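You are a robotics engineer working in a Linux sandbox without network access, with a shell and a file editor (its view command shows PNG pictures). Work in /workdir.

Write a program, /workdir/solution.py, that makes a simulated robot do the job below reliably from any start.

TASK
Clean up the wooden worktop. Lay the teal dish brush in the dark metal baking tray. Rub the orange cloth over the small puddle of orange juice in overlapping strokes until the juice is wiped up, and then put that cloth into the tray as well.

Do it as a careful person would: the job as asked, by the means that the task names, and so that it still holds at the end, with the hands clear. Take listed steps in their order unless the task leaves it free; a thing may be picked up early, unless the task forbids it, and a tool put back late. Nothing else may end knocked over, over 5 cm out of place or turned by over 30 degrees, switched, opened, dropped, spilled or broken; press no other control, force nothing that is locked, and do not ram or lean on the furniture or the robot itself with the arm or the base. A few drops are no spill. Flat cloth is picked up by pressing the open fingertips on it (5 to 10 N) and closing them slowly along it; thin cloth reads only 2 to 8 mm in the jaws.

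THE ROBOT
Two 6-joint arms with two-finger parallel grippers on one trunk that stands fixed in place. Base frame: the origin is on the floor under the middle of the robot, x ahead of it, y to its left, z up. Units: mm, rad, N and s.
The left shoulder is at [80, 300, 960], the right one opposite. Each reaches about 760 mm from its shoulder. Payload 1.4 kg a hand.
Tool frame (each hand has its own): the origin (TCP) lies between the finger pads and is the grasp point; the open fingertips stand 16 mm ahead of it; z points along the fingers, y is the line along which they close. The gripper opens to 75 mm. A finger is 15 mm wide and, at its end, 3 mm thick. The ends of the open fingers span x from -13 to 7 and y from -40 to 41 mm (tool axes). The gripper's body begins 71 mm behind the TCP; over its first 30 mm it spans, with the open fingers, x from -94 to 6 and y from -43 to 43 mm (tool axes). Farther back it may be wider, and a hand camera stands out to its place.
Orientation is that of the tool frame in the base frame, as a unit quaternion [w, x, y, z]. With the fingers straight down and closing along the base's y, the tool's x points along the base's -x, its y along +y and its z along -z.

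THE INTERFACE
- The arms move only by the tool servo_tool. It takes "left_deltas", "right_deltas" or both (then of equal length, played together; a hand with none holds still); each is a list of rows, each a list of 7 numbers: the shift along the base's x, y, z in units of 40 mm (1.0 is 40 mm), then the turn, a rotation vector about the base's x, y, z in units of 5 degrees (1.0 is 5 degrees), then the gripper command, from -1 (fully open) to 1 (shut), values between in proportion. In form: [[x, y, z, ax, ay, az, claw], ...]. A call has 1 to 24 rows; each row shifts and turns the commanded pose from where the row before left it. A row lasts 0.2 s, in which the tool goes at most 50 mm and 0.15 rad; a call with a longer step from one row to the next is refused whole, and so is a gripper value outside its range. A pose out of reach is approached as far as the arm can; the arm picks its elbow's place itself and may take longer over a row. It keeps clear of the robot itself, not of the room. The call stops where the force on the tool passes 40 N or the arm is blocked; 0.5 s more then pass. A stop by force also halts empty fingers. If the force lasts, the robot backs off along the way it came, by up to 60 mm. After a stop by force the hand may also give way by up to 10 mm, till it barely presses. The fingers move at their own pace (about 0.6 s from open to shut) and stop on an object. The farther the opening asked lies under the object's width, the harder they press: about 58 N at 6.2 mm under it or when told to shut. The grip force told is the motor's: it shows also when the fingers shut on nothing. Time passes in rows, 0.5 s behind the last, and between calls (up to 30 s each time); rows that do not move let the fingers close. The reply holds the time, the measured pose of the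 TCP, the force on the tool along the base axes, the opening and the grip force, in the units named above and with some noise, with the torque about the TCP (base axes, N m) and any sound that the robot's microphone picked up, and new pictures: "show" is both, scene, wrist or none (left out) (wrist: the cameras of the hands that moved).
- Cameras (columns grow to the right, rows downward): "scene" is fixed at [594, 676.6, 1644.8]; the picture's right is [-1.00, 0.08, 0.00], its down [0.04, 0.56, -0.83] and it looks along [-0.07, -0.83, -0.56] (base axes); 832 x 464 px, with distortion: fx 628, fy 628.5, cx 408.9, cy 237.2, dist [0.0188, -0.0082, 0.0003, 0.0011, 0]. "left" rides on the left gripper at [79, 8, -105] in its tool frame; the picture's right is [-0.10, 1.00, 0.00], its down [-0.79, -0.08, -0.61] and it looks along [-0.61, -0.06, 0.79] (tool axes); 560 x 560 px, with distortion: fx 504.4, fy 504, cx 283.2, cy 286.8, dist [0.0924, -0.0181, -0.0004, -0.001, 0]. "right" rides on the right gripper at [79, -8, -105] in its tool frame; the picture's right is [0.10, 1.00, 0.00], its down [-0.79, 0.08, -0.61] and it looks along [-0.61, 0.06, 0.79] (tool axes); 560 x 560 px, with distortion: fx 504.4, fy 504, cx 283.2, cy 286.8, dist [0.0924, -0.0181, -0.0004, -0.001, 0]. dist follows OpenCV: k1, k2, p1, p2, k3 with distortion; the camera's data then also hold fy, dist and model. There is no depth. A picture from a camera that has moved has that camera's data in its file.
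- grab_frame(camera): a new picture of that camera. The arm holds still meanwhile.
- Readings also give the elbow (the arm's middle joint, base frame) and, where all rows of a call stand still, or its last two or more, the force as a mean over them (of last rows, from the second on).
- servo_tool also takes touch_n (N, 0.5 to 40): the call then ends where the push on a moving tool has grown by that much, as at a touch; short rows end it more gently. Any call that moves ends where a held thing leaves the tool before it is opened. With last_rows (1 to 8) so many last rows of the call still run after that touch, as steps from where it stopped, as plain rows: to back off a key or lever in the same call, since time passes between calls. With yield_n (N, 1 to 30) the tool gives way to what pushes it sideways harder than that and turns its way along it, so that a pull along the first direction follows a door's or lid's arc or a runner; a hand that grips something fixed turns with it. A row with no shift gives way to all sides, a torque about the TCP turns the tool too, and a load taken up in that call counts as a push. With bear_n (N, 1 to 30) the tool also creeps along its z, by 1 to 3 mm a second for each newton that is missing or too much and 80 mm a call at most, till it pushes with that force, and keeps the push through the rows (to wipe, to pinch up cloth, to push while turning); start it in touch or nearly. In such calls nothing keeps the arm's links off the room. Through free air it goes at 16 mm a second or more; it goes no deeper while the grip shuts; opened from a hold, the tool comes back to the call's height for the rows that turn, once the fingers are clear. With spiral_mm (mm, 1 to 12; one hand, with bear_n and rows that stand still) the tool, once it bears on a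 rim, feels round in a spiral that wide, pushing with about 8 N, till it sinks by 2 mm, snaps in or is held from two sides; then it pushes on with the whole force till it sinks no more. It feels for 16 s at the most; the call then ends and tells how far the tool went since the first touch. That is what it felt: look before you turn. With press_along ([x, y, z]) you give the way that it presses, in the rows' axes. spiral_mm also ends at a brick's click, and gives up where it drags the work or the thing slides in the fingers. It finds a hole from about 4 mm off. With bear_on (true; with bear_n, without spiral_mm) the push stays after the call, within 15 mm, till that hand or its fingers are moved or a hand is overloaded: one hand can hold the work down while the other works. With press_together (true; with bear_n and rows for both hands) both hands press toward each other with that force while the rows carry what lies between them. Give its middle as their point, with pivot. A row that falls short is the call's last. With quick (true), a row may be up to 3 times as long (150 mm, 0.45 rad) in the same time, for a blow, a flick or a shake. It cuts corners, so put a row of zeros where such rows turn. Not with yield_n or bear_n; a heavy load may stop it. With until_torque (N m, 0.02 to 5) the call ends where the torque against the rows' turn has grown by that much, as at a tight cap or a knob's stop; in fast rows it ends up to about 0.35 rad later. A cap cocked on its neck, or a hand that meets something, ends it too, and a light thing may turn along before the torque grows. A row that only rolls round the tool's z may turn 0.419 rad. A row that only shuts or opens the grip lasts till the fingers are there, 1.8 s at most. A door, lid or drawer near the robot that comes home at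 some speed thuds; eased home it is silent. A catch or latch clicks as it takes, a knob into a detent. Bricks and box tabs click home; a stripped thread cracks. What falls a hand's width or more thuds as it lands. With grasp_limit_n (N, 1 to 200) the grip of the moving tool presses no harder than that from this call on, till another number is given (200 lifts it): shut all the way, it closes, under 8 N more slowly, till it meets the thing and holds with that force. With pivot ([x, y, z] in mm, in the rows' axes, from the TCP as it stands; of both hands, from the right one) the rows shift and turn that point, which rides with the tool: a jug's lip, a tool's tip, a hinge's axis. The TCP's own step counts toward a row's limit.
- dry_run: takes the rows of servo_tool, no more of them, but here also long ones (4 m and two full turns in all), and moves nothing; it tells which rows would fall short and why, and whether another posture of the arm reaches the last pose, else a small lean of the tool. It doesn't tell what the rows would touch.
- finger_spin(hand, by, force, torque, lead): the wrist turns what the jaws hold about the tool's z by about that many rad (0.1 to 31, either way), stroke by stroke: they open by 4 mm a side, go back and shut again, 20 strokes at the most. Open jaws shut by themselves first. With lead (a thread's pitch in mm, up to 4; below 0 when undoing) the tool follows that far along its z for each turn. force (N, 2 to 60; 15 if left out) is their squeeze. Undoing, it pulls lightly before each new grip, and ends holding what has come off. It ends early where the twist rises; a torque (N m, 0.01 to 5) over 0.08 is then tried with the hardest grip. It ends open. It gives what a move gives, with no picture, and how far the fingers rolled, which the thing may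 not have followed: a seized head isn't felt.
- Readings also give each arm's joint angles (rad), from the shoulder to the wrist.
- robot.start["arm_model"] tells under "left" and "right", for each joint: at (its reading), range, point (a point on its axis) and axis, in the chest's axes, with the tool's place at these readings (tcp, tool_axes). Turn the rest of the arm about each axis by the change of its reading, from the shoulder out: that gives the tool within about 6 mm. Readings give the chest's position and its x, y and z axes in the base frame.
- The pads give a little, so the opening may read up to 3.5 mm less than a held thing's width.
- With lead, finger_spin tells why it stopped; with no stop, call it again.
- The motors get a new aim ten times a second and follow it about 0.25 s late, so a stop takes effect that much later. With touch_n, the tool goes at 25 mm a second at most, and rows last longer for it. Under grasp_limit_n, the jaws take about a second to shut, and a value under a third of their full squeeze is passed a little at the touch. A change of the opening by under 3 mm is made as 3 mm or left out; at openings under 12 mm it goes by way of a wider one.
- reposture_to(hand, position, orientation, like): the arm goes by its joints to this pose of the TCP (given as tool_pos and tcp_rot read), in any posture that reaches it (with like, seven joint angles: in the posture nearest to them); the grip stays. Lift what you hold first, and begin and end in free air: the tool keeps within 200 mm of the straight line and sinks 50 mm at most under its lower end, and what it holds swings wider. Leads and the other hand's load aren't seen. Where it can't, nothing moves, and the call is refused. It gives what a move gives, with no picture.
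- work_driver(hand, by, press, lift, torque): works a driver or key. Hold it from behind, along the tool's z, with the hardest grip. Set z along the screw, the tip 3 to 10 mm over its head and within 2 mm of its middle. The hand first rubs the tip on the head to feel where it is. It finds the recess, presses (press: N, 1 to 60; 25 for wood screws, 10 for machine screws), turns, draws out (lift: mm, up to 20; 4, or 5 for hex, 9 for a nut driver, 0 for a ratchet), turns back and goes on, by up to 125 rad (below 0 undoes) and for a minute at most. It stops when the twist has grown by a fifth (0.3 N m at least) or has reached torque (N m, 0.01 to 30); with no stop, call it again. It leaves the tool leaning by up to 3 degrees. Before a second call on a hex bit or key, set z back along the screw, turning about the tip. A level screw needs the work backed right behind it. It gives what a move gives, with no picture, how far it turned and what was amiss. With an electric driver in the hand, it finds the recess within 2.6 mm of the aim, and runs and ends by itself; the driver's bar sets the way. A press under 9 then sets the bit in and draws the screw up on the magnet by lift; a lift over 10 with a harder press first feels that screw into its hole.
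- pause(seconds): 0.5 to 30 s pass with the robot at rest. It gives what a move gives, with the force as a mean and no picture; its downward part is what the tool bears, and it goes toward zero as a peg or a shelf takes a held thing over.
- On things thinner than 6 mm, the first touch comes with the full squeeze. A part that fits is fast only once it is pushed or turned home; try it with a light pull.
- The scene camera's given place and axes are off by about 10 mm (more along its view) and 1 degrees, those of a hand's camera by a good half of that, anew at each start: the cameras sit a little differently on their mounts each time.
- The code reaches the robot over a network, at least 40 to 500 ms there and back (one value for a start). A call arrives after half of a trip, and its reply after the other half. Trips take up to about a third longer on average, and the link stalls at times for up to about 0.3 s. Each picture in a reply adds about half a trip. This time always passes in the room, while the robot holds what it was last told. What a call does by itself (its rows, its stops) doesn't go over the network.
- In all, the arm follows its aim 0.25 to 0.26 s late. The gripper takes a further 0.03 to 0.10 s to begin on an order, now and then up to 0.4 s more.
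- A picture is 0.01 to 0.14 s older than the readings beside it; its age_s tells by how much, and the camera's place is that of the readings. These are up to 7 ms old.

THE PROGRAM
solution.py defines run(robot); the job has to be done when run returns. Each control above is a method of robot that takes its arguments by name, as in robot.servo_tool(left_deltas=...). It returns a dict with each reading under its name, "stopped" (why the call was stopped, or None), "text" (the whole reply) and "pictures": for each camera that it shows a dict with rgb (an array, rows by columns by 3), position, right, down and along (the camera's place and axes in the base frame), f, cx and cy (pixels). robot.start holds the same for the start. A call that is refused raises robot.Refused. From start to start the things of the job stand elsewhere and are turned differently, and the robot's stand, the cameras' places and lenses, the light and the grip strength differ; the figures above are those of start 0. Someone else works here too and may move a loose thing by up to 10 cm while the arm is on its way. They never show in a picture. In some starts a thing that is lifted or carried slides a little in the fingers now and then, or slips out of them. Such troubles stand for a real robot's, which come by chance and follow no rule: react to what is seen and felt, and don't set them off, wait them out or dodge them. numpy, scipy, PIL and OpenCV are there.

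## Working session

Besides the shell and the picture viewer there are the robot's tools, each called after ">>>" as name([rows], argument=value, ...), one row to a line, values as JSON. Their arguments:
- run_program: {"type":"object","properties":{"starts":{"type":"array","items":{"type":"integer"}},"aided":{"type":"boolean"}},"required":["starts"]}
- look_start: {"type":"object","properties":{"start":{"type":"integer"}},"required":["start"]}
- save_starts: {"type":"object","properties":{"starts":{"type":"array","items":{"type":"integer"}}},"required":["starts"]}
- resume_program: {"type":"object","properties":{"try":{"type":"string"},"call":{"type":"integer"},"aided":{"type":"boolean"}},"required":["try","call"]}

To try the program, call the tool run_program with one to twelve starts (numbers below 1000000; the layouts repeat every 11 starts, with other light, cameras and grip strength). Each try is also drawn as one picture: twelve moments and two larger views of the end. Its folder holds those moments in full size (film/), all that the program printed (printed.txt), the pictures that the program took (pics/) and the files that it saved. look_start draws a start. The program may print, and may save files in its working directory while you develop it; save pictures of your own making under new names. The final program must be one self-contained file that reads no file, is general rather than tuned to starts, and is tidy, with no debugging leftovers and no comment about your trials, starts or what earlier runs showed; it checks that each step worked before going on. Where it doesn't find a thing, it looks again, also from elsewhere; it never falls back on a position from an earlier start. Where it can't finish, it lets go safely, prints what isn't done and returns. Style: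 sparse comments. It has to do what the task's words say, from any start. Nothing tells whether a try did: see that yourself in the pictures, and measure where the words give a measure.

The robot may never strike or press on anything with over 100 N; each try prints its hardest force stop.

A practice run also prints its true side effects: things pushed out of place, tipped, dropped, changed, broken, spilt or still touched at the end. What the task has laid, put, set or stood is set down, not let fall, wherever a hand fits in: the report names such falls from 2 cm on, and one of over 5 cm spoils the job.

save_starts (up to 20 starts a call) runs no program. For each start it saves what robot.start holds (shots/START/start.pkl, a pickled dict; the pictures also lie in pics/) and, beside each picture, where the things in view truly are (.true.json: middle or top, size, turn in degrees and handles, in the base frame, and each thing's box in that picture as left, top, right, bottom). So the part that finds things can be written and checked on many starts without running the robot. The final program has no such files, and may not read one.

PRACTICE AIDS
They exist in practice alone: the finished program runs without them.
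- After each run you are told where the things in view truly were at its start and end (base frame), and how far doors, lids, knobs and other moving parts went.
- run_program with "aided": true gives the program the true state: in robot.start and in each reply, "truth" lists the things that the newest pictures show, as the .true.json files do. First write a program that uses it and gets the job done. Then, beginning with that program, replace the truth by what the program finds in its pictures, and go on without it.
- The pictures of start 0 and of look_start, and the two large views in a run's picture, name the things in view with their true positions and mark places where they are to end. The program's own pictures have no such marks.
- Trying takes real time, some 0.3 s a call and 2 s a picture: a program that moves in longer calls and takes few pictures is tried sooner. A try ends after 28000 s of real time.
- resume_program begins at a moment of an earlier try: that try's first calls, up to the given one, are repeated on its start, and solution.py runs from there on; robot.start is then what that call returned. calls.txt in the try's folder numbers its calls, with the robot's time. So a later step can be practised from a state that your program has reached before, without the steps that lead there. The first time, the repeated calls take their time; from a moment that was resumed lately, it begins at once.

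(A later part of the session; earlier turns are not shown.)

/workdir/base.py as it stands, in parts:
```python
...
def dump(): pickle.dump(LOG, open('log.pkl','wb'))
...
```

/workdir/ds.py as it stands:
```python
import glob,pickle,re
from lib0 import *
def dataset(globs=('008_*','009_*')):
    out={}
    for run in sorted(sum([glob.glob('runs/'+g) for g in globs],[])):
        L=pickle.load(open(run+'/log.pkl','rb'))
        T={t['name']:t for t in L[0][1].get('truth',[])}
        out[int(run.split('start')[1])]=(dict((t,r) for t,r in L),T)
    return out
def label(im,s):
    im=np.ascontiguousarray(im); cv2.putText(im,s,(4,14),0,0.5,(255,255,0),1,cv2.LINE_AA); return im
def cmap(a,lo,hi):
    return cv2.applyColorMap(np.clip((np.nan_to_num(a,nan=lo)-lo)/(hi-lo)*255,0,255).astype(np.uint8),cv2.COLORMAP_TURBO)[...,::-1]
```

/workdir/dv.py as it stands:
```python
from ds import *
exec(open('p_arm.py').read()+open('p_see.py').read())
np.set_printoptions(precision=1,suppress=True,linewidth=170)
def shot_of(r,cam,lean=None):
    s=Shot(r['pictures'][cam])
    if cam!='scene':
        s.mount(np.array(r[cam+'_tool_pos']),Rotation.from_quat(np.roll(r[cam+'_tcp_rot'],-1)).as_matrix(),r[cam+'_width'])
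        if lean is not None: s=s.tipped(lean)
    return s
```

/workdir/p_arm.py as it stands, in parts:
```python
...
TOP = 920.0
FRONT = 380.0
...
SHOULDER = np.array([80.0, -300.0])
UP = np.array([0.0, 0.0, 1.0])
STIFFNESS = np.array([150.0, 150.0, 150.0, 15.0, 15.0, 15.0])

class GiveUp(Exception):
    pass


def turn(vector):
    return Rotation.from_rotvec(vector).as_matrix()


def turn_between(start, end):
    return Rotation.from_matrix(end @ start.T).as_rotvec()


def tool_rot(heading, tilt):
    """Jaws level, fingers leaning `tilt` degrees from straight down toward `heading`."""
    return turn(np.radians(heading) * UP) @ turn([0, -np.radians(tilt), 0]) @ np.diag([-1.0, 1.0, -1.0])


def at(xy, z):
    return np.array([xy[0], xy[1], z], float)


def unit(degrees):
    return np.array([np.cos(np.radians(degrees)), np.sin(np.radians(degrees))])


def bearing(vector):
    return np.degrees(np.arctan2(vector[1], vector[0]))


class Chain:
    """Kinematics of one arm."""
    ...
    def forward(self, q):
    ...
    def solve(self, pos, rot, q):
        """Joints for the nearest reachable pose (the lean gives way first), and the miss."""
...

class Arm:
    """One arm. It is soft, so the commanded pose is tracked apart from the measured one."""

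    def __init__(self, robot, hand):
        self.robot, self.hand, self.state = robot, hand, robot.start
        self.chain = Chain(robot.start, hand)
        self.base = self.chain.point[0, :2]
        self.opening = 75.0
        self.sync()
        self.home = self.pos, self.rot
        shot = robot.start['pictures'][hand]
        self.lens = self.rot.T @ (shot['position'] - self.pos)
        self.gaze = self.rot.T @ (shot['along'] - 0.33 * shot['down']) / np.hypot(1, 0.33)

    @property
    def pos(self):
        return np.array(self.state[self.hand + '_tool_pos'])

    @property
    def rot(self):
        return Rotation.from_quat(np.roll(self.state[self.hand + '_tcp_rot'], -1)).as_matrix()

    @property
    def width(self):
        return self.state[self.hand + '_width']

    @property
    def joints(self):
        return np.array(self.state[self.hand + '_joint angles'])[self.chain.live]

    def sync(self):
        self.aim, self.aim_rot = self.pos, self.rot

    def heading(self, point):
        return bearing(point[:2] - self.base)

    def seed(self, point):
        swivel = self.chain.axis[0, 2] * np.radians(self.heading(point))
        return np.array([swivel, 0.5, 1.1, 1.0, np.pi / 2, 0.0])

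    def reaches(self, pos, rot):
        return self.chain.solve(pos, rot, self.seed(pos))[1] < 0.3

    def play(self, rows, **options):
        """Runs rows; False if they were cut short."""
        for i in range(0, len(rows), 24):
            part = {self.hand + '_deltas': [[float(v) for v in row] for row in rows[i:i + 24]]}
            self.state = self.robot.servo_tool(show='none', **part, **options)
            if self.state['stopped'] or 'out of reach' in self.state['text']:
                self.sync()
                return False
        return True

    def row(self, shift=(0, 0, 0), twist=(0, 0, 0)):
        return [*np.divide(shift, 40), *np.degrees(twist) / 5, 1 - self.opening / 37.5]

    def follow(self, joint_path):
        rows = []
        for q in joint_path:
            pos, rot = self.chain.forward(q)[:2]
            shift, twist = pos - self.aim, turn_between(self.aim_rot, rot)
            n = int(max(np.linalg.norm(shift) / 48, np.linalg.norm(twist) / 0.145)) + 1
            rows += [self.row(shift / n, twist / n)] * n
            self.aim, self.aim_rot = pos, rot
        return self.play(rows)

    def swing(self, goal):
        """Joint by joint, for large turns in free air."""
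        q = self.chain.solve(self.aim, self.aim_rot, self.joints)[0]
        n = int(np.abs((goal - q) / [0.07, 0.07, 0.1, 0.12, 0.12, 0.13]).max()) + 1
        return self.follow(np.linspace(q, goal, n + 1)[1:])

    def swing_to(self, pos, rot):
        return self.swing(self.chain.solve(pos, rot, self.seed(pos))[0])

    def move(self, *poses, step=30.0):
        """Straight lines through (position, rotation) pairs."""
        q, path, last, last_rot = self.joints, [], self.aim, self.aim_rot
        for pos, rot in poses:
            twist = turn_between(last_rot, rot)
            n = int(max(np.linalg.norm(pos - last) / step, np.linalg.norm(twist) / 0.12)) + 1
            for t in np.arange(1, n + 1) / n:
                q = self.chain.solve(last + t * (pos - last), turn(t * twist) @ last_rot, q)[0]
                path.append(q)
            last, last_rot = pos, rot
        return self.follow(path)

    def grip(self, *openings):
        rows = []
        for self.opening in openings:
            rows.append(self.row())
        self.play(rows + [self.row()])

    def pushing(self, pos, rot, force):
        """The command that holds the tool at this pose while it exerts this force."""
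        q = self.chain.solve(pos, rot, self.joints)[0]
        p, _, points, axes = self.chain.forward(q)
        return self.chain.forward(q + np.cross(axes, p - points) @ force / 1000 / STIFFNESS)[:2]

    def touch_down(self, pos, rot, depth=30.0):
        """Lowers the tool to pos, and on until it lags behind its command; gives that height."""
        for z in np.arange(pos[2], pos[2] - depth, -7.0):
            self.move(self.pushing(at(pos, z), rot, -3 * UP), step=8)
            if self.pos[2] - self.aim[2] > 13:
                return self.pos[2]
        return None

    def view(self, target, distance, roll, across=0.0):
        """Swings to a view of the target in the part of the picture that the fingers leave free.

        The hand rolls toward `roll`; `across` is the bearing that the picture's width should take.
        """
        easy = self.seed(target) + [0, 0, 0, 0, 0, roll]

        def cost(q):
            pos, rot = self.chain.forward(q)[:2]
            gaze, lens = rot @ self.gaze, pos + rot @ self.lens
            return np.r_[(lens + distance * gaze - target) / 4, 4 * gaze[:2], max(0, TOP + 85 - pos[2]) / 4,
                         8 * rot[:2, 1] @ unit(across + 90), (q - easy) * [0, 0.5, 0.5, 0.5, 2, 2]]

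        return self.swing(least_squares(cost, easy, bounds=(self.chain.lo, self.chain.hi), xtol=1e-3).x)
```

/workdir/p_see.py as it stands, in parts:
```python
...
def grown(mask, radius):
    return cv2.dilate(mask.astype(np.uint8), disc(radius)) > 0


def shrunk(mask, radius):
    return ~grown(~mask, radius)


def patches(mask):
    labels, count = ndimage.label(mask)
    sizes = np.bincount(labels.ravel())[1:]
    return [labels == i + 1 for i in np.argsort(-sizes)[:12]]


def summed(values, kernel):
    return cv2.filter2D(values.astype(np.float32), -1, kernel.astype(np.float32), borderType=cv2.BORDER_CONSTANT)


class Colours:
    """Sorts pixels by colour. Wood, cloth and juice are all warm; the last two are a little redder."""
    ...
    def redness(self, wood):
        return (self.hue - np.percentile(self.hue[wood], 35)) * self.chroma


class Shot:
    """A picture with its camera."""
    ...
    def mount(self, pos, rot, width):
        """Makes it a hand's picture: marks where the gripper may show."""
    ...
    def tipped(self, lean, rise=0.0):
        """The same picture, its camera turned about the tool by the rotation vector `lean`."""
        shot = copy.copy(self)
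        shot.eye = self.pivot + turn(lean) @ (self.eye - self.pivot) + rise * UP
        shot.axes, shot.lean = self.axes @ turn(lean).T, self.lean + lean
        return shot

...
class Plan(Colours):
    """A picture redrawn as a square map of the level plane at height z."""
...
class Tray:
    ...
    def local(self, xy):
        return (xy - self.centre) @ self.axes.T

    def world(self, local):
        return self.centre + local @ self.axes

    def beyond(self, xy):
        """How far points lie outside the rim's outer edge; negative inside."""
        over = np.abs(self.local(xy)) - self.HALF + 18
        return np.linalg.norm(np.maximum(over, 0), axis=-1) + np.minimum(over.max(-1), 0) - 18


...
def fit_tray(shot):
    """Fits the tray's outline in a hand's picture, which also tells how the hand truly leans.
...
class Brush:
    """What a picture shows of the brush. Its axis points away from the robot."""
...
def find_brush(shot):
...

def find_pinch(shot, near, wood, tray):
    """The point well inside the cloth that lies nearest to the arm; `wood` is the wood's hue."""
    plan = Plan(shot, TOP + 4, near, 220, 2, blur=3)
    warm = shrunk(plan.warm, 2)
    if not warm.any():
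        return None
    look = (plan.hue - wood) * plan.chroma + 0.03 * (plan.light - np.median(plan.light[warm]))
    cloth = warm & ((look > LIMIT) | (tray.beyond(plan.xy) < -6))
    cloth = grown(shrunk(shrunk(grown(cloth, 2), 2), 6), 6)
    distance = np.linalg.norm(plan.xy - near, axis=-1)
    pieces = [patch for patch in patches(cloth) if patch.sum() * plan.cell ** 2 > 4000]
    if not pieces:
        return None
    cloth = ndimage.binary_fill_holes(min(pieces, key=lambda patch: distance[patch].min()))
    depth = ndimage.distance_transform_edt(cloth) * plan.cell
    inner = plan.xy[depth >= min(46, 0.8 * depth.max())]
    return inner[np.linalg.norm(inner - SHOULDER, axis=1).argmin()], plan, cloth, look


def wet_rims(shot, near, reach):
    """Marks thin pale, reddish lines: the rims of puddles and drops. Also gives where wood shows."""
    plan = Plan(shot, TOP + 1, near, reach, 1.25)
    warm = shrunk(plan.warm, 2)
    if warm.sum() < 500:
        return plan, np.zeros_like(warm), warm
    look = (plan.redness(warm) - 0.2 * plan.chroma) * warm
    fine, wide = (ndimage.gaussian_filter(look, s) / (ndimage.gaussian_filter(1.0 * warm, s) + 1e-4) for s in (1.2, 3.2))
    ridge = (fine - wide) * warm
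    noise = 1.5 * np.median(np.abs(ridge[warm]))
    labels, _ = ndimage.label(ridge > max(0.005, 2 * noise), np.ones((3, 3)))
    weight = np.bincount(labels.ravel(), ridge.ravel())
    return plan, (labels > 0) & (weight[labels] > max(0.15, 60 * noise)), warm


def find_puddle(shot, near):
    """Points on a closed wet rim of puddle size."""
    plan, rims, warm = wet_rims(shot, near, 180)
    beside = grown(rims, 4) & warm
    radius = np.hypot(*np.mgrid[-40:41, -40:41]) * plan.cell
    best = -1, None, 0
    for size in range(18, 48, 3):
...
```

```bash
cd /workdir && python3 - <<'E'
s=open('p_arm.py').read()
s=s.replace('''class GiveUp(Exception):
    pass
''','''class GiveUp(Exception):
    """The job can't be finished."""


class Setback(Exception):
    """A step went wrong and has to begin anew."""
''')
i=s.index('class Arm:')
s=s[:i]+'''class Arm:
    """One arm. It is soft, so the commanded pose is tracked apart from the measured one."""

    def __init__(self, robot, hand):
        self.robot, self.hand, self.state = robot, hand, robot.start
        self.chain = Chain(robot.start, hand)
        self.base = self.chain.point[0, :2]
        self.opening = 75.0
        self.lean = np.zeros(3)  # how the hand truly leans against its reading, at heading 0
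        self.sync()
        shot = robot.start['pictures'][hand]
        self.lens = self.rot.T @ (shot['position'] - self.pos)
        self.gaze = self.rot.T @ (shot['along'] - 0.33 * shot['down']) / np.hypot(1, 0.33)
        self.rest = at(self.pos - [25, 0, 0], TOP + 120), tool_rot(0, 20)

    @property
    def pos(self):
        return np.array(self.state[self.hand + '_tool_pos'])

    @property
    def rot(self):
        return Rotation.from_quat(np.roll(self.state[self.hand + '_tcp_rot'], -1)).as_matrix()

    @property
    def width(self):
        return self.state[self.hand + '_width']

    @property
    def joints(self):
        return np.array(self.state[self.hand + '_joint angles'])[self.chain.live]

    @property
    def holding(self):
        return self.opening == 0 and self.width > 1.5

    def sync(self):
        self.aim, self.aim_rot = self.pos, self.rot

    def heading(self, point):
        return bearing(point[:2] - self.base)

    def seed(self, point):
        swivel = self.chain.axis[0, 2] * np.radians(self.heading(point))
        return np.array([swivel, 0.5, 1.1, 1.0, np.pi / 2, 0.0])

    def reaches(self, pos, rot):
        return self.chain.solve(pos, rot, self.seed(pos))[1] < 0.3

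    def least_tilt(self, *places):
        """The most upright hand that reaches these (position, heading) pairs and keeps its camera off the top."""
        for tilt in range(26, 45, 2):
            if all(self.reaches(pos, tool_rot(heading, tilt)) for pos, heading in places):
                return tilt
        return None

    def level(self, pos, heading, tilt):
        """Like tool_rot, but with the jaws truly level."""
        ahead = at(unit(heading), 0)
        lean = turn(np.radians(self.heading(pos)) * UP) @ self.lean
        return turn(-(lean @ ahead) * ahead) @ tool_rot(heading, tilt)

    def look(self):
        reply = self.robot.grab_frame(camera=self.hand)
        shot = Shot(reply['pictures'][self.hand])
        shot.mount(self.pos, self.rot, self.width)
        return shot.tipped(turn(np.radians(self.heading(self.pos)) * UP) @ self.lean)

    def learn_lean(self, shot):
        self.lean = turn(-np.radians(self.heading(self.pos)) * UP) @ shot.lean

    def play(self, rows):
        for i in range(0, len(rows), 24):
            part = {self.hand + '_deltas': [[float(v) for v in row] for row in rows[i:i + 24]]}
            self.state = self.robot.servo_tool(show='none', **part)
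            if self.state['stopped'] or 'out of reach' in self.state['text']:
                self.sync()
                raise Setback(self.state['stopped'] or 'a pose was out of reach')

    def row(self, shift=(0, 0, 0), twist=(0, 0, 0)):
        return [*np.divide(shift, 40), *np.degrees(twist) / 5, 1 - self.opening / 37.5]

    def follow(self, joint_path):
        rows = []
        for q in joint_path:
            pos, rot = self.chain.forward(q)[:2]
            shift, twist = pos - self.aim, turn_between(self.aim_rot, rot)
            n = int(max(np.linalg.norm(shift) / 48, np.linalg.norm(twist) / 0.145)) + 1
            rows += [self.row(shift / n, twist / n)] * n
            self.aim, self.aim_rot = pos, rot
        self.play(rows)

    def swing(self, goal):
        """Joint by joint, for large turns in free air."""
        q = self.chain.solve(self.aim, self.aim_rot, self.joints)[0]
        n = int(np.abs((goal - q) / [0.07, 0.07, 0.1, 0.12, 0.12, 0.13]).max()) + 1
        self.follow(np.linspace(q, goal, n + 1)[1:])

    def swing_to(self, pos, rot):
        self.swing(self.chain.solve(pos, rot, self.seed(pos))[0])

    def move(self, *poses, step=30.0):
        """Straight lines through (position, rotation) pairs."""
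        q, path, last, last_rot = self.joints, [], self.aim, self.aim_rot
        for pos, rot in poses:
            twist = turn_between(last_rot, rot)
            n = int(max(np.linalg.norm(pos - last) / step, np.linalg.norm(twist) / 0.12)) + 1
            for t in np.arange(1, n + 1) / n:
                q = self.chain.solve(last + t * (pos - last), turn(t * twist) @ last_rot, q)[0]
                path.append(q)
            last, last_rot = pos, rot
        self.follow(path)

    def settle(self, pos, rot, step=15.0):
        """Moves there, then makes up once for what friction held back."""
        self.move((pos, rot), step=step)
        if np.linalg.norm(pos - self.pos) > 4:
            self.move((pos + np.clip(pos - self.pos, -15, 15), rot))

    def grip(self, *openings):
        rows = []
        for self.opening in openings:
            rows.append(self.row())
        self.play(rows + [self.row()])

    def pushing(self, pos, rot, force):
        """The command that holds the tool at this pose while it exerts this force."""
        q = self.chain.solve(pos, rot, self.joints)[0]
        p, _, points, axes = self.chain.forward(q)
        return self.chain.forward(q + np.cross(axes, p - points) @ force / 1000 / STIFFNESS)[:2]

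    def touch_down(self, xy, rot):
        """Lowers the tool until it no longer follows. Gives the command at which it just touches."""
        place, least, last = at(xy, self.aim[2]), np.inf, self.pos[2]
        while place[2] > TOP - 25:
            place[2] -= 6
            self.move(self.pushing(place, rot, -2 * UP), step=8)
            lag = self.pos[2] - place[2]
            if lag > least + 6 and last - self.pos[2] < 2.5:
                return at(place, self.pos[2] - least)
            least, last = min(least, lag), self.pos[2]
            place[:2] += np.clip(0.5 * (xy - self.pos[:2]), -2, 2)
        raise Setback('no surface was felt')

    def view(self, target, distance, across=None):
        """Swings to a view of the target in the part of the picture that the fingers leave free.

        `across` is the bearing that the picture's width should take.
        """
        easy = self.seed(target)
        across = self.heading(target) + 90 if across is None else across

        def cost(q):
            pos, rot = self.chain.forward(q)[:2]
            gaze, lens = rot @ self.gaze, pos + rot @ self.lens
            return np.r_[(lens + distance * gaze - target) / 4, 4 * gaze[:2], max(0, TOP + 85 - pos[2]) / 4,
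                         8 * rot[:2, 1] @ unit(across + 90), (q - easy) * [0, 0.5, 0.5, 0.5, 2, 2]]

        self.swing(least_squares(cost, easy, bounds=(self.chain.lo, self.chain.hi), xtol=1e-3).x)
        return self.look()
'''
open('p_arm.py','w').write(s)
s=open('p_see.py').read()
i=s.index('def find_pinch')
s=s[:i]+'''def find_pinch(shot, near, wood, tray):
    """Points inside the cloth, nearest to the arm, from deep to shallow. `wood` is the wood's hue."""
    plan = Plan(shot, TOP + 4, near, 220, 2, blur=3)
    warm = shrunk(plan.warm, 2)
    if not warm.any():
        return []
    look = (plan.hue - wood) * plan.chroma + 0.03 * (plan.light - np.median(plan.light[warm]))
    cloth = warm & ((look > 0.016) | (tray.beyond(plan.xy) < -6))
    cloth = grown(shrunk(grown(cloth, 2), 8), 6)
    distance = np.linalg.norm(plan.xy - near, axis=-1)
    pieces = [patch for patch in patches(cloth) if patch.sum() * plan.cell ** 2 > 4000]
    if not pieces:
        return []
    cloth = ndimage.binary_fill_holes(min(pieces, key=lambda patch: distance[patch].min()))
    depth = ndimage.distance_transform_edt(cloth) * plan.cell
    inners = [plan.xy[depth >= share * min(46, 0.8 * depth.max())] for share in (1, 0.75, 0.5)]
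    return [inner[np.linalg.norm(inner - SHOULDER, axis=1).argmin()] for inner in inners]


def wet_rims(shot, near, reach):
    """Marks thin pale, reddish lines: the rims of puddles and drops. Also gives where wood shows."""
    plan = Plan(shot, TOP + 1, near, reach, 1.25)
    warm = shrunk(plan.warm, 2)
    if warm.sum() < 500:
        return plan, np.zeros_like(warm), warm
    look = (plan.redness(warm) - 0.2 * plan.chroma) * warm
    fine, wide = (ndimage.gaussian_filter(look, s) / (ndimage.gaussian_filter(1.0 * warm, s) + 1e-4) for s in (1.2, 3.2))
    ridge = (fine - wide) * warm
    noise = 1.5 * np.median(np.abs(ridge[warm]))
    labels, _ = ndimage.label(ridge > max(0.005, 2 * noise), np.ones((3, 3)))
    weight = np.bincount(labels.ravel(), ridge.ravel())
    return plan, (labels > 0) & (weight[labels] > max(0.15, 60 * noise)), warm


def find_puddle(shot, near, closed=0.85):
    """The middle and the radius of a wet rim of puddle size, of which at least that share shows."""
    plan, rims, warm = wet_rims(shot, near, 180)
    beside = grown(rims, 4) & warm
    radius = np.hypot(*np.mgrid[-40:41, -40:41]) * plan.cell
    best = closed, None
    for size in range(18, 48, 3):
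        ring, core = np.abs(radius - size) < 1.5, radius < size - 12
        share = summed(warm, ring / ring.sum())
        score = summed(beside, ring / ring.sum()) / np.maximum(share, 0.7) - summed(beside | ~warm, core / core.sum())
        if score.max() > best[0]:
            centre = plan.xy.reshape(-1, 2)[score.argmax()]
            best = score.max(), plan.xy[rims & (np.linalg.norm(plan.xy - centre, axis=-1) < size + 11)]
    outline = best[1]
    return None if outline is None else ((outline.max(0) + outline.min(0)) / 2, np.ptp(outline, axis=0).max() / 2)


def find_drops(shot, near, reach):
    """Points of the wet rims within reach of `near`; None if the wood there doesn't show."""
    plan, rims, warm = wet_rims(shot, near, reach + 60)
    distance = np.linalg.norm(plan.xy - near, axis=-1)
    if warm[distance < 25].mean() < 0.6:
        return None
    drops = [plan.xy[patch] for patch in patches(grown(rims, 1)) if np.median(distance[patch]) < reach]
    return np.concatenate(drops + [np.zeros((0, 2))])


def cloth_on_rim(shot, tray):
    """How many mm of the tray's rim are covered by cloth."""
    plan = Plan(shot, Tray.RIM + 2, tray.centre, 210, 2)
    gap = tray.beyond(plan.xy)
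    return (plan.warm & (gap > -9) & (gap < -5)).sum() * plan.cell ** 2 / 4


def cloth_in_tray(shot, tray):
    """The middle of the cloth that lies within the tray's rim, or None."""
    plan = Plan(shot, TOP + 10, tray.centre, 210, 2)
    cloth = plan.warm & (tray.beyond(plan.xy) < -20)
    return plan.xy[cloth].mean(0) if cloth.sum() * plan.cell ** 2 > 4000 else None
'''
open('p_see.py','w').write(s)
E
cat > p_job.py <<'E'


class Job:
    """The right arm does the work; the left one only lends its camera."""

    def __init__(self, robot):
        self.robot = robot
        self.arm, self.helper = Arm(robot, 'right'), Arm(robot, 'left')
        self.tray = self.wood = self.puddle = self.last_seen = None
        self.rubs = 0
        self.undone = {'brush': 'the brush is not in the tray', 'juice': 'the juice is not wiped up',
                       'cloth': 'the cloth is not in the tray'}

    def work(self):
        for arm in (self.arm, self.helper):
            arm.move(arm.rest)
        self.persist(self.locate_tray, 3)
        self.persist(self.stow_brush, 7)
        self.persist(self.locate_puddle, 2)
        self.persist(self.wipe_and_stow_cloth, 8)

    def persist(self, step, tries):
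        for _ in range(tries):
            try:
                return step()
            except Setback as setback:
                print(f'{step.__name__}: {setback}')
                self.let_go()
        raise GiveUp(f'{step.__name__} failed {tries} times')

    def let_go(self):
        """Sets down what the hand holds, where it is, and draws the hands back."""
        arm = self.arm
        with contextlib.suppress(Setback):
            if np.linalg.norm(self.helper.pos - self.helper.rest[0]) > 40:
                self.helper.swing_to(*self.helper.rest)
        with contextlib.suppress(Setback):
            if arm.holding:
                if arm.pos[2] > TOP + 80:
                    self.lay_down(arm.pos[:2] - [50, 0], 0)
                else:
                    arm.touch_down(arm.pos[:2], arm.aim_rot)
        with contextlib.suppress(Setback):
            self.release(30 if arm.holding else arm.opening)

    def release(self, opening):
        arm = self.arm
        if arm.holding:
            arm.grip((arm.width + opening) / 2, opening)
        if arm.pos[2] < TOP + 90:
            clear = arm.pos + 25 * UP
            arm.move((clear, arm.aim_rot), (clear - 65 * arm.aim_rot[:, 2], arm.aim_rot), step=15)
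        arm.grip(75)

    def search(self, finder):
        """Rough places of a thing: by the scene camera, then by the hand's camera along the worktop."""
        spots = [self.arm.base + 560 * unit(heading) for heading in (0, 25, -25, 45)]
        for spot in [None] + spots:
            shots = [] if spot is None else [self.arm.view(at(spot, TOP), 380)]
            shots.append(Shot(self.robot.grab_frame(camera='scene')['pictures']['scene']))
            for shot in shots:
                found = finder(shot)
                if found is not None:
                    yield found

    def locate_tray(self):
        """Measures the tray from its near end; gives that picture."""
        for guess in itertools.chain([self.tray] if self.tray else [], self.search(match_tray)):
            for _ in range(3):
                fit = fit_tray(self.arm.view(at(guess.world([-135, 0]), TOP + 10), 290, guess.yaw + 90))
                if fit is None:
                    break
                tray, shot = fit
                if np.linalg.norm(tray.centre - guess.centre) < 25:
                    self.tray = tray
                    self.arm.learn_lean(shot)
                    if self.wood is None:
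                        colours = Colours(shot.rgb)
                        self.wood = np.median(colours.hue[colours.warm & (colours.light > 4.2)])
                    return shot
                guess = tray
        raise Setback('the tray was not found')

    def plan_grasp(self, brush):
        """Where along the handle to grip, how wide to open and how far to tilt, clear of the tray's rim."""
        arm, tray, heading = self.arm, self.tray, bearing(brush.axis)
        plans = []
        for along in (80, 95, 110, 125, 140, 60) if brush.head_far else (85, 100, 115, 130, 145):
            spot, goal = brush.spot(along), tray.world([along - Brush.LENGTH / 2 - 3, -52])
            tilt = arm.least_tilt((at(spot, TOP + 62), heading), (at(goal, TOP + 62), tray.yaw))
            for opening in (56, 46, 38, 30):
                reach = np.linspace(-1, 1, 9) * (opening / 2 + 5)
                swept = [spot + a * brush.axis + b * unit(heading + 90) for a in (-25, -5, 12) for b in reach]
                room = np.abs(tray.beyond(np.array(swept)) + 6).min() - 6
                worth = 3 * min(room, 9) + opening / 2 - abs(along - 80) / 5 - (tilt or 80)
                plans.append((worth, along, goal, opening, tilt or 44))
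        return max(plans, key=lambda plan: plan[0])[1:]

    def approach_brush(self):
        """Brings the open hand to a place from which it sees the brush where it expects it."""
        arm = self.arm
        for brush in self.search(find_brush):
            for _ in range(5):
                along, goal, opening, tilt = self.plan_grasp(brush)
                rot = arm.level(brush.spot(along), bearing(brush.axis), tilt)
                arm.swing_to(at(brush.spot(45), TOP + 20) - 90 * rot[:, 2], rot)
                seen = find_brush(arm.look())
                if seen is None:
                    break
                expected = np.linalg.norm(seen.spot(80) - brush.spot(80)) < 20 and seen.axis @ brush.axis > 0.98
                if expected and seen.near_end_seen:
                    seen.head_far = brush.head_far
                    return seen
                brush = seen
        raise Setback('the brush was not found')

    def stow_brush(self):
        arm = self.arm
        brush = self.approach_brush()
        along, goal, arm.opening, tilt = self.plan_grasp(brush)
        spot = brush.spot(along)
        rot = arm.level(spot, bearing(brush.axis), tilt)
        arm.move((at(spot, TOP + 20) - 70 * rot[:, 2], rot))
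        arm.settle(at(spot, TOP + 55), rot)
        seen = find_brush(arm.look())
        if seen is None:
            raise Setback('the brush is gone')
        across = unit(bearing(seen.axis) + 90)
        miss = (seen.ends[0] - spot) @ across
        if abs(miss) > 14 or seen.axis @ brush.axis < 0.98:
            raise Setback('the brush has moved')
        spot = spot + miss * across
        touch = arm.touch_down(spot, rot)
        height = arm.pos[2]
        arm.move((at(touch, height + 5), rot))
        arm.grip(25, 0)
        if not 8 < arm.width < 24:
            raise Setback('the handle was missed')
        arm.settle(at(spot, height + 42), rot, step=12)
        rot = arm.level(goal, self.tray.yaw, tilt)
        arm.settle(at(goal, height + 42), rot)
        if not arm.holding:
            raise Setback('the brush slipped out')
        touch = arm.touch_down(goal, rot)
        arm.move((touch, rot))
        self.release(38)
        laid = find_brush(self.locate_tray())
        if laid is None or laid.length < 150 or np.percentile(self.tray.beyond(laid.points), 99.5) > -6:
            raise Setback('the brush is not within the rim')
        del self.undone['brush']

    def locate_puddle(self):
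        """Goes over the bare wood within reach, beginning between the cloth and the tray."""
        arm, tray = self.arm, self.tray
        self.last_seen = next(self.search(match_cloth), None)
        first = tray.centre if self.last_seen is None else (self.last_seen + tray.centre) / 2
        headings = arm.heading(first) + np.array([0, 14, -14, 28, -28, -42, -56])
        for radius, heading in itertools.product((510, 620), headings):
            spot = arm.base + radius * unit(heading)
            puddle = find_puddle(arm.view(at(spot, TOP), 260), spot, 0.8)
            shot = puddle and arm.view(at(puddle[0], TOP), 230)
            puddle = shot and find_puddle(shot, puddle[0])
            if puddle:
                break
        else:
            raise Setback('the puddle was not found')
        self.puddle, self.radius = puddle
        plan = Plan(shot, Tray.RIM, self.puddle, 130, 2)
        self.obstacles = plan.xy[grown(shrunk(plan.dark, 2), 2) & (plan.xy[..., 0] > FRONT)]
        self.hang()
        puddle = find_puddle(self.helper.view(at(self.puddle, TOP), 290), self.puddle, 0.7)
        self.helper.swing_to(*self.helper.rest)
        self.skew = puddle[0] - self.puddle if puddle and np.linalg.norm(puddle[0] - self.puddle) < 60 else np.zeros(2)
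        self.wet = np.array([self.puddle + self.radius * unit(a) for a in range(0, 360, 30)])

    def hang(self):
        """Holds the hand high over the tray, out of the other hand's way."""
        place = at(self.tray.world([-20, 0]), TOP + 255)
        pose = place, tool_rot(self.arm.heading(place), 70)
        if self.arm.holding:
            self.arm.move(pose, step=25)
        else:
            self.arm.swing_to(*pose)

    def approach_cloth(self):
        arm = self.arm

        def reachable(shot, near):
            for spot in find_pinch(shot, near, self.wood, self.tray):
                tilt = arm.least_tilt((at(spot, TOP + 40), arm.heading(spot)))
                if tilt:
                    return spot, arm.level(spot, arm.heading(spot), tilt)
            return None

        for near in itertools.chain([] if self.last_seen is None else [self.last_seen], self.search(match_cloth)):
            near = near - 70 * unit(arm.heading(near))
            for _ in range(4):
                found = reachable(arm.view(at(near - 15 * unit(arm.heading(near)), TOP), 290), near)
                if found is None:
                    break
                near, rot = found
                arm.swing_to(at(near - 25 * unit(arm.heading(near)), TOP + 25) - 80 * rot[:, 2], rot)
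                found = reachable(arm.look(), near)
                if found and np.linalg.norm(found[0] - near) < 35:
                    return found
                near = found[0] if found else near
        raise Setback('the cloth was not found within reach')

    def pinch_cloth(self):
        arm = self.arm
        spot, rot = self.approach_cloth()
        self.last_seen = spot + 50 * unit(arm.heading(spot))
        arm.move((at(spot, TOP + 25) - 60 * rot[:, 2], rot))
        arm.settle(at(spot, TOP + 55), rot)
        touch = arm.touch_down(spot, rot)
        arm.move(arm.pushing(touch, rot, -7 * UP), step=8)
        arm.grip(60, 45, 30, 15, 0)
        arm.move((at(spot, arm.pos[2] + 28), rot), step=12)
        if not arm.holding:
            raise Setback('the cloth was missed')

    def carry(self, *poses, step):
        """Moves with the cloth, keeping track of where it would land."""
        try:
            self.arm.move(*poses, step=step)
        finally:
            self.last_seen = self.arm.pos[:2]
        if not self.arm.holding:
            raise Setback('the cloth slipped out')

    def lift_cloth(self):
        arm = self.arm
        spot, heading = arm.pos, arm.heading(arm.pos)
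        self.carry((at(spot, max(spot[2], TOP + 50)), tool_rot(heading, 40)), (at(spot, TOP + 255), tool_rot(heading, 62)),
                   step=22)

    def clear_of_tray(self, spot, away):
        """Shifts a stroke's point until the fingers pass the tray's rim."""
        while len(self.obstacles) and np.linalg.norm(self.obstacles - spot, axis=1).min() < 12:
            spot = spot + away
        return spot

    def rub(self):
        """Rubs to and fro in overlapping lanes, from the open side of the wet place toward the tray."""
        arm, tray = self.arm, self.tray
        along, away = tray.axes[0], tray.axes[1] * np.sign(tray.local(self.puddle)[1])
        wet = (self.wet - self.puddle) @ np.array([along, away]).T
        reach = np.linspace(min(wet[:, 0].min(), -self.radius) - 10, max(wet[:, 0].max(), self.radius) + 12, 8)
        outer, inner = max(wet[:, 1].max(), 0) + 12, min(wet[:, 1].min(), 0) + 10
        lanes = [[self.clear_of_tray(self.puddle + a * along + b * away, away) for a in reach]
                 for b in np.linspace(outer, inner, int((outer - inner) / 13) + 2)]
        start, heading = lanes[0][-1], arm.heading(self.puddle)
        rot = tool_rot(heading, arm.least_tilt(*[(at(lane[-1], TOP + 30), heading) for lane in lanes]) or 44)
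        self.carry((at(start + 70 * away - 10 * along, TOP + 255), tool_rot(heading, 62)),
                   (at(start + 45 * away - 10 * along, TOP + 140), tool_rot(heading, 45)), (at(start, TOP + 55), rot), step=20)
        height = arm.touch_down(start, rot)[2]
        for lane in lanes:
            toward = [arm.pushing(at(spot, height), rot, at(-2 * along, -4)) for spot in lane[::-1]]
            back = [arm.pushing(at(spot, height), rot, at(2 * along, -4)) for spot in lane]
            self.carry(*toward, *back, step=16)
        self.rubs += 1

    def check_juice(self):
        """Looks with the left hand while the right one holds the cloth aside."""
        near = self.puddle + self.skew
        drops = find_drops(self.helper.view(at(self.puddle, TOP), 290), near, self.radius + 25)
        self.helper.swing_to(*self.helper.rest)
        if drops is not None and len(drops):
            self.wet = drops - self.skew
        elif drops is not None:
            del self.undone['juice']

    def lay_down(self, end, heading):
        """Lowers the hanging cloth while drawing it toward the robot, so that it lies down lengthwise."""
        arm, ahead = self.arm, unit(heading)
        tilt = arm.least_tilt((at(end, TOP + 55), arm.heading(end))) or 44
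        path = [(at(end + lead * ahead, TOP + z), t) for lead, z, t in ((95, 240, 75), (90, 170, 65), (50, 110, 50), (0, 55, tilt))]
        self.carry(*[(pos, tool_rot(arm.heading(pos), t)) for pos, t in path], step=15)
        rot = arm.aim_rot
        arm.move((arm.touch_down(end, rot) + 3 * UP, rot))

    def wipe_and_stow_cloth(self):
        self.pinch_cloth()
        self.lift_cloth()
        while 'juice' in self.undone and self.rubs < 4:
            self.rub()
            self.lift_cloth()
            self.hang()
            self.check_juice()
        self.lay_down(self.tray.world([-70, 3]), self.tray.yaw)
        self.release(40)
        shot = self.locate_tray()
        self.last_seen = cloth_in_tray(shot, self.tray)
        if self.last_seen is None or cloth_on_rim(shot, self.tray) > 400:
            raise Setback('the cloth is not within the rim')
        del self.undone['cloth']


def run(robot):
    job = Job(robot)
    try:
        job.work()
    except (GiveUp, Setback, robot.Refused) as trouble:
        print('Stopping:', trouble)
        job.let_go()
    with contextlib.suppress(Setback):
        job.arm.swing_to(*job.arm.rest)
    print('Not done: ' + '; '.join(job.undone.values()) if job.undone else 'Done.')
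E
sed -i '1s/.*/import contextlib\nimport copy\nimport itertools/' p_arm.py
cat > p_dev.py <<'E'


import pickle, sys, traceback
_run = run
class Spy:
    def __init__(s, robot):
        s.robot, s.start, s.Refused, s.log, s.n, s.f = robot, robot.start, robot.Refused, [('start', robot.start)], 0, open('notes.txt', 'w')
        s.last = robot.start; s.job = None
    def who(s):
        fr, names = sys._getframe(2), []
        while fr:
            me = fr.f_locals.get('self')
            if isinstance(me, Job): s.job = me
            if isinstance(me, (Job, Arm)) and fr.f_code.co_name not in ('play', 'follow', 'work', 'persist', 'swing', 'look', 'move'): names.append(fr.f_code.co_name)
            fr = fr.f_back
        return '/'.join(names[::-1][-3:])
    def servo_tool(s, **k):
        s.n += 1; w = s.who(); r = s.last = s.robot.servo_tool(**k); h = 'left' if 'left_deltas' in k else 'right'
        a = s.job.arm if h == 'right' else s.job.helper; p = np.array(r[h + '_tool_pos'])
        R = Rotation.from_quat(np.roll(r[h + '_tcp_rot'], -1)).as_matrix()
        print(s.n, r['clock'], h[0], w, p, 'lag', np.round(p - a.aim), 'tilt %.0f' % np.degrees(np.arccos(-R[2, 2])), 'F', np.round(r[h + '_contact_force']), 'w', r[h + '_width'], r[h + '_grip_force'], (r['stopped'] or '')[:90], 'REACH' if 'out of reach' in r['text'] else '', file=s.f, flush=True)
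        if w.split('/')[-1:] and any(w.endswith(x) for x in EXTRA) and h == 'right':
            for c in EXTRA_CAMS: s.grab_frame(camera=c, tag='x_' + w)
        return r
    def grab_frame(s, camera, tag=None):
        s.n += 1; w = tag or s.who(); g = s.robot.grab_frame(camera=camera)
        j = s.job
        s.log.append((w, dict(s.last, pictures=g['pictures'], truth=g.get('truth'), n=s.n, lean=j.arm.lean, tray=j.tray and (j.tray.centre, j.tray.yaw), wood=j.wood, puddle=j.puddle, skew=getattr(j, 'skew', None))))
        print(s.n, g['clock'], 'PIC', camera, w, 'tray', j.tray and (j.tray.centre.round(), round(j.tray.yaw, 1)), 'lean', np.degrees(j.arm.lean[:2]).round(1), 'pud', j.puddle, getattr(j, 'skew', None), file=s.f, flush=True)
        return g
EXTRA, EXTRA_CAMS = (), ('right',)
def run(robot):
    spy = Spy(robot)
    try: _run(spy)
    finally: pickle.dump(spy.log, open('log.pkl', 'wb'))
E
cat > mk.sh <<'E'
#!/bin/sh
# mk.sh [dev [extra.py]]: builds solution.py from its parts
cat p_arm.py p_see.py p_job.py > solution.py
if [ "$1" = dev ]; then cat p_dev.py $2 >> solution.py; fi
python3 -m py_compile solution.py && rm -rf __pycache__/solution*
E
chmod +x mk.sh; ./mk.sh dev; python3 -m pyflakes solution.py 2>/dev/null | head
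```

```text
(no output)
```

>>> run_program(starts=[1,7])

```text
start 1: the program crashed; ended at 4 s after 3 calls; force stops 0; side effects: none; picture: runs/010_start1/film.png
truly, at the start (base frame, mm): dish brush middle [613.0, -376.0, 930.0], turned -14.0 degrees; baking tray middle [635.0, -212.0, 930.0], turned -180.0 degrees; orange face cloth middle [578.0, 72.0, 923.0], its own corners [[677.0, -32.0, 923.0], [683.0, 166.0, 923.0], [484.0, 172.0, 923.0], [478.0, -25.0, 923.0]], 100% lying open; blue flannel middle [578.0, -598.0, 923.0], its own corners [[709.0, -715.0, 924.0], [697.0, -476.0, 923.0], [455.0, -486.0, 923.0], [467.0, -725.0, 925.0]], 100% lying open; right laundry cupboard door middle [459.0, -499.0, 511.0], turned to 0.0 degrees (shut 0.0, open 100.0)
truly, at the end (base frame, mm): dish brush middle [613.0, -376.0, 930.0], turned -14.0 degrees; baking tray middle [635.0, -212.0, 930.0], turned -180.0 degrees; orange face cloth middle [578.0, 72.0, 923.0], its own corners [[677.0, -32.0, 923.0], [683.0, 166.0, 923.0], [484.0, 172.0, 923.0], [478.0, -25.0, 923.0]], 100% lying open; blue flannel middle [578.0, -598.0, 923.0], its own corners [[709.0, -715.0, 924.0], [697.0, -476.0, 923.0], [455.0, -486.0, 923.0], [467.0, -725.0, 925.0]], 100% lying open
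truly, parts that move: right laundry cupboard door turns from 0 (shut) to 100 (open) degrees: 0 at the start, 0 to 0 on the way, 0 at the end
Traceback (most recent call last):
  File "solution.py", line 904, in run
    try: _run(spy)
         ~~~~^^^^^
  File "solution.py", line 864, in run
    job.work()
    ~~~~~~~~^^
  File "solution.py", line 579, in work
    self.persist(self.locate_tray, 3)
    ~~~~~~~~~~~~^^^^^^^^^^^^^^^^^^^^^
  File "solution.py", line 587, in persist
    return step()
  File "solution.py", line 630, in locate_tray
    for guess in itertools.chain([self.tray] if self.tray else [], self.search(match_tray)):
                 ~~~~~~~~~~~~~~~^^^^^^^^^^^^^^^^^^^^^^^^^^^^^^^^^^^^^^^^^^^^^^^^^^^^^^^^^^^
  File "solution.py", line 622, in search
    shots.append(Shot(self.robot.grab_frame(camera='scene')['pictures']['scene']))
                      ~~~~~~~~~~~~~~~~~~~~~^^^^^^^^^^^^^^^^
  File "solution.py", line 899, in grab_frame
    print(s.n, g['clock'], 'PIC', camera, w, 'tray', j.tray and (j.tray.centre.round(), round(j.tray.yaw, 1)), 'lean', np.degrees(j.arm.lean[:2]).round(1), 'pud', j.puddle, getattr(j, 'skew', None), file=s.f, flush=True)
               ~^^^^^^^^^
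KeyError: 'clock'

start 7: the program crashed; ended at 4 s after 3 calls; force stops 0; side effects: none; picture: runs/010_start7/film.png
truly, at the start (base frame, mm): dish brush middle [560.0, -368.0, 930.0], turned -180.0 degrees; baking tray middle [635.0, -162.0, 930.0], turned -180.0 degrees; orange face cloth middle [578.0, 122.0, 923.0], its own corners [[677.0, 18.0, 923.0], [683.0, 216.0, 923.0], [484.0, 222.0, 923.0], [478.0, 25.0, 923.0]], 100% lying open; blue flannel middle [578.0, -548.0, 923.0], its own corners [[709.0, -665.0, 924.0], [697.0, -426.0, 923.0], [455.0, -436.0, 923.0], [467.0, -675.0, 925.0]], 100% lying open; green rechargeable cell middle [630.0, -800.0, 944.0], turned 90.0 degrees; right laundry cupboard door middle [459.0, -449.0, 511.0], turned to 0.0 degrees (shut 0.0, open 100.0)
truly, at the end (base frame, mm): dish brush middle [560.0, -368.0, 930.0], turned -180.0 degrees; baking tray middle [635.0, -162.0, 930.0], turned -180.0 degrees; orange face cloth middle [578.0, 122.0, 923.0], its own corners [[677.0, 18.0, 923.0], [683.0, 216.0, 923.0], [484.0, 222.0, 923.0], [478.0, 25.0, 923.0]], 100% lying open; blue flannel middle [578.0, -548.0, 923.0], its own corners [[709.0, -665.0, 924.0], [697.0, -426.0, 923.0], [455.0, -436.0, 923.0], [467.0, -675.0, 925.0]], 100% lying open
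truly, parts that move: right laundry cupboard door turns from 0 (shut) to 100 (open) degrees: 0 at the start, 0 to 0 on the way, 0 at the end
Traceback (most recent call last):
  File "solution.py", line 904, in run
    try: _run(spy)
         ~~~~^^^^^
  File "solution.py", line 864, in run
    job.work()
    ~~~~~~~~^^
  File "solution.py", line 579, in work
    self.persist(self.locate_tray, 3)
    ~~~~~~~~~~~~^^^^^^^^^^^^^^^^^^^^^
  File "solution.py", line 587, in persist
    return step()
  File "solution.py", line 630, in locate_tray
    for guess in itertools.chain([self.tray] if self.tray else [], self.search(match_tray)):
                 ~~~~~~~~~~~~~~~^^^^^^^^^^^^^^^^^^^^^^^^^^^^^^^^^^^^^^^^^^^^^^^^^^^^^^^^^^^
  File "solution.py", line 622, in search
    shots.append(Shot(self.robot.grab_frame(camera='scene')['pictures']['scene']))
                      ~~~~~~~~~~~~~~~~~~~~~^^^^^^^^^^^^^^^^
  File "solution.py", line 899, in grab_frame
    print(s.n, g['clock'], 'PIC', camera, w, 'tray', j.tray and (j.tray.centre.round(), round(j.tray.yaw, 1)), 'lean', np.degrees(j.arm.lean[:2]).round(1), 'pud', j.puddle, getattr(j, 'skew', None), file=s.f, flush=True)
               ~^^^^^^^^^
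KeyError: 'clock'
```

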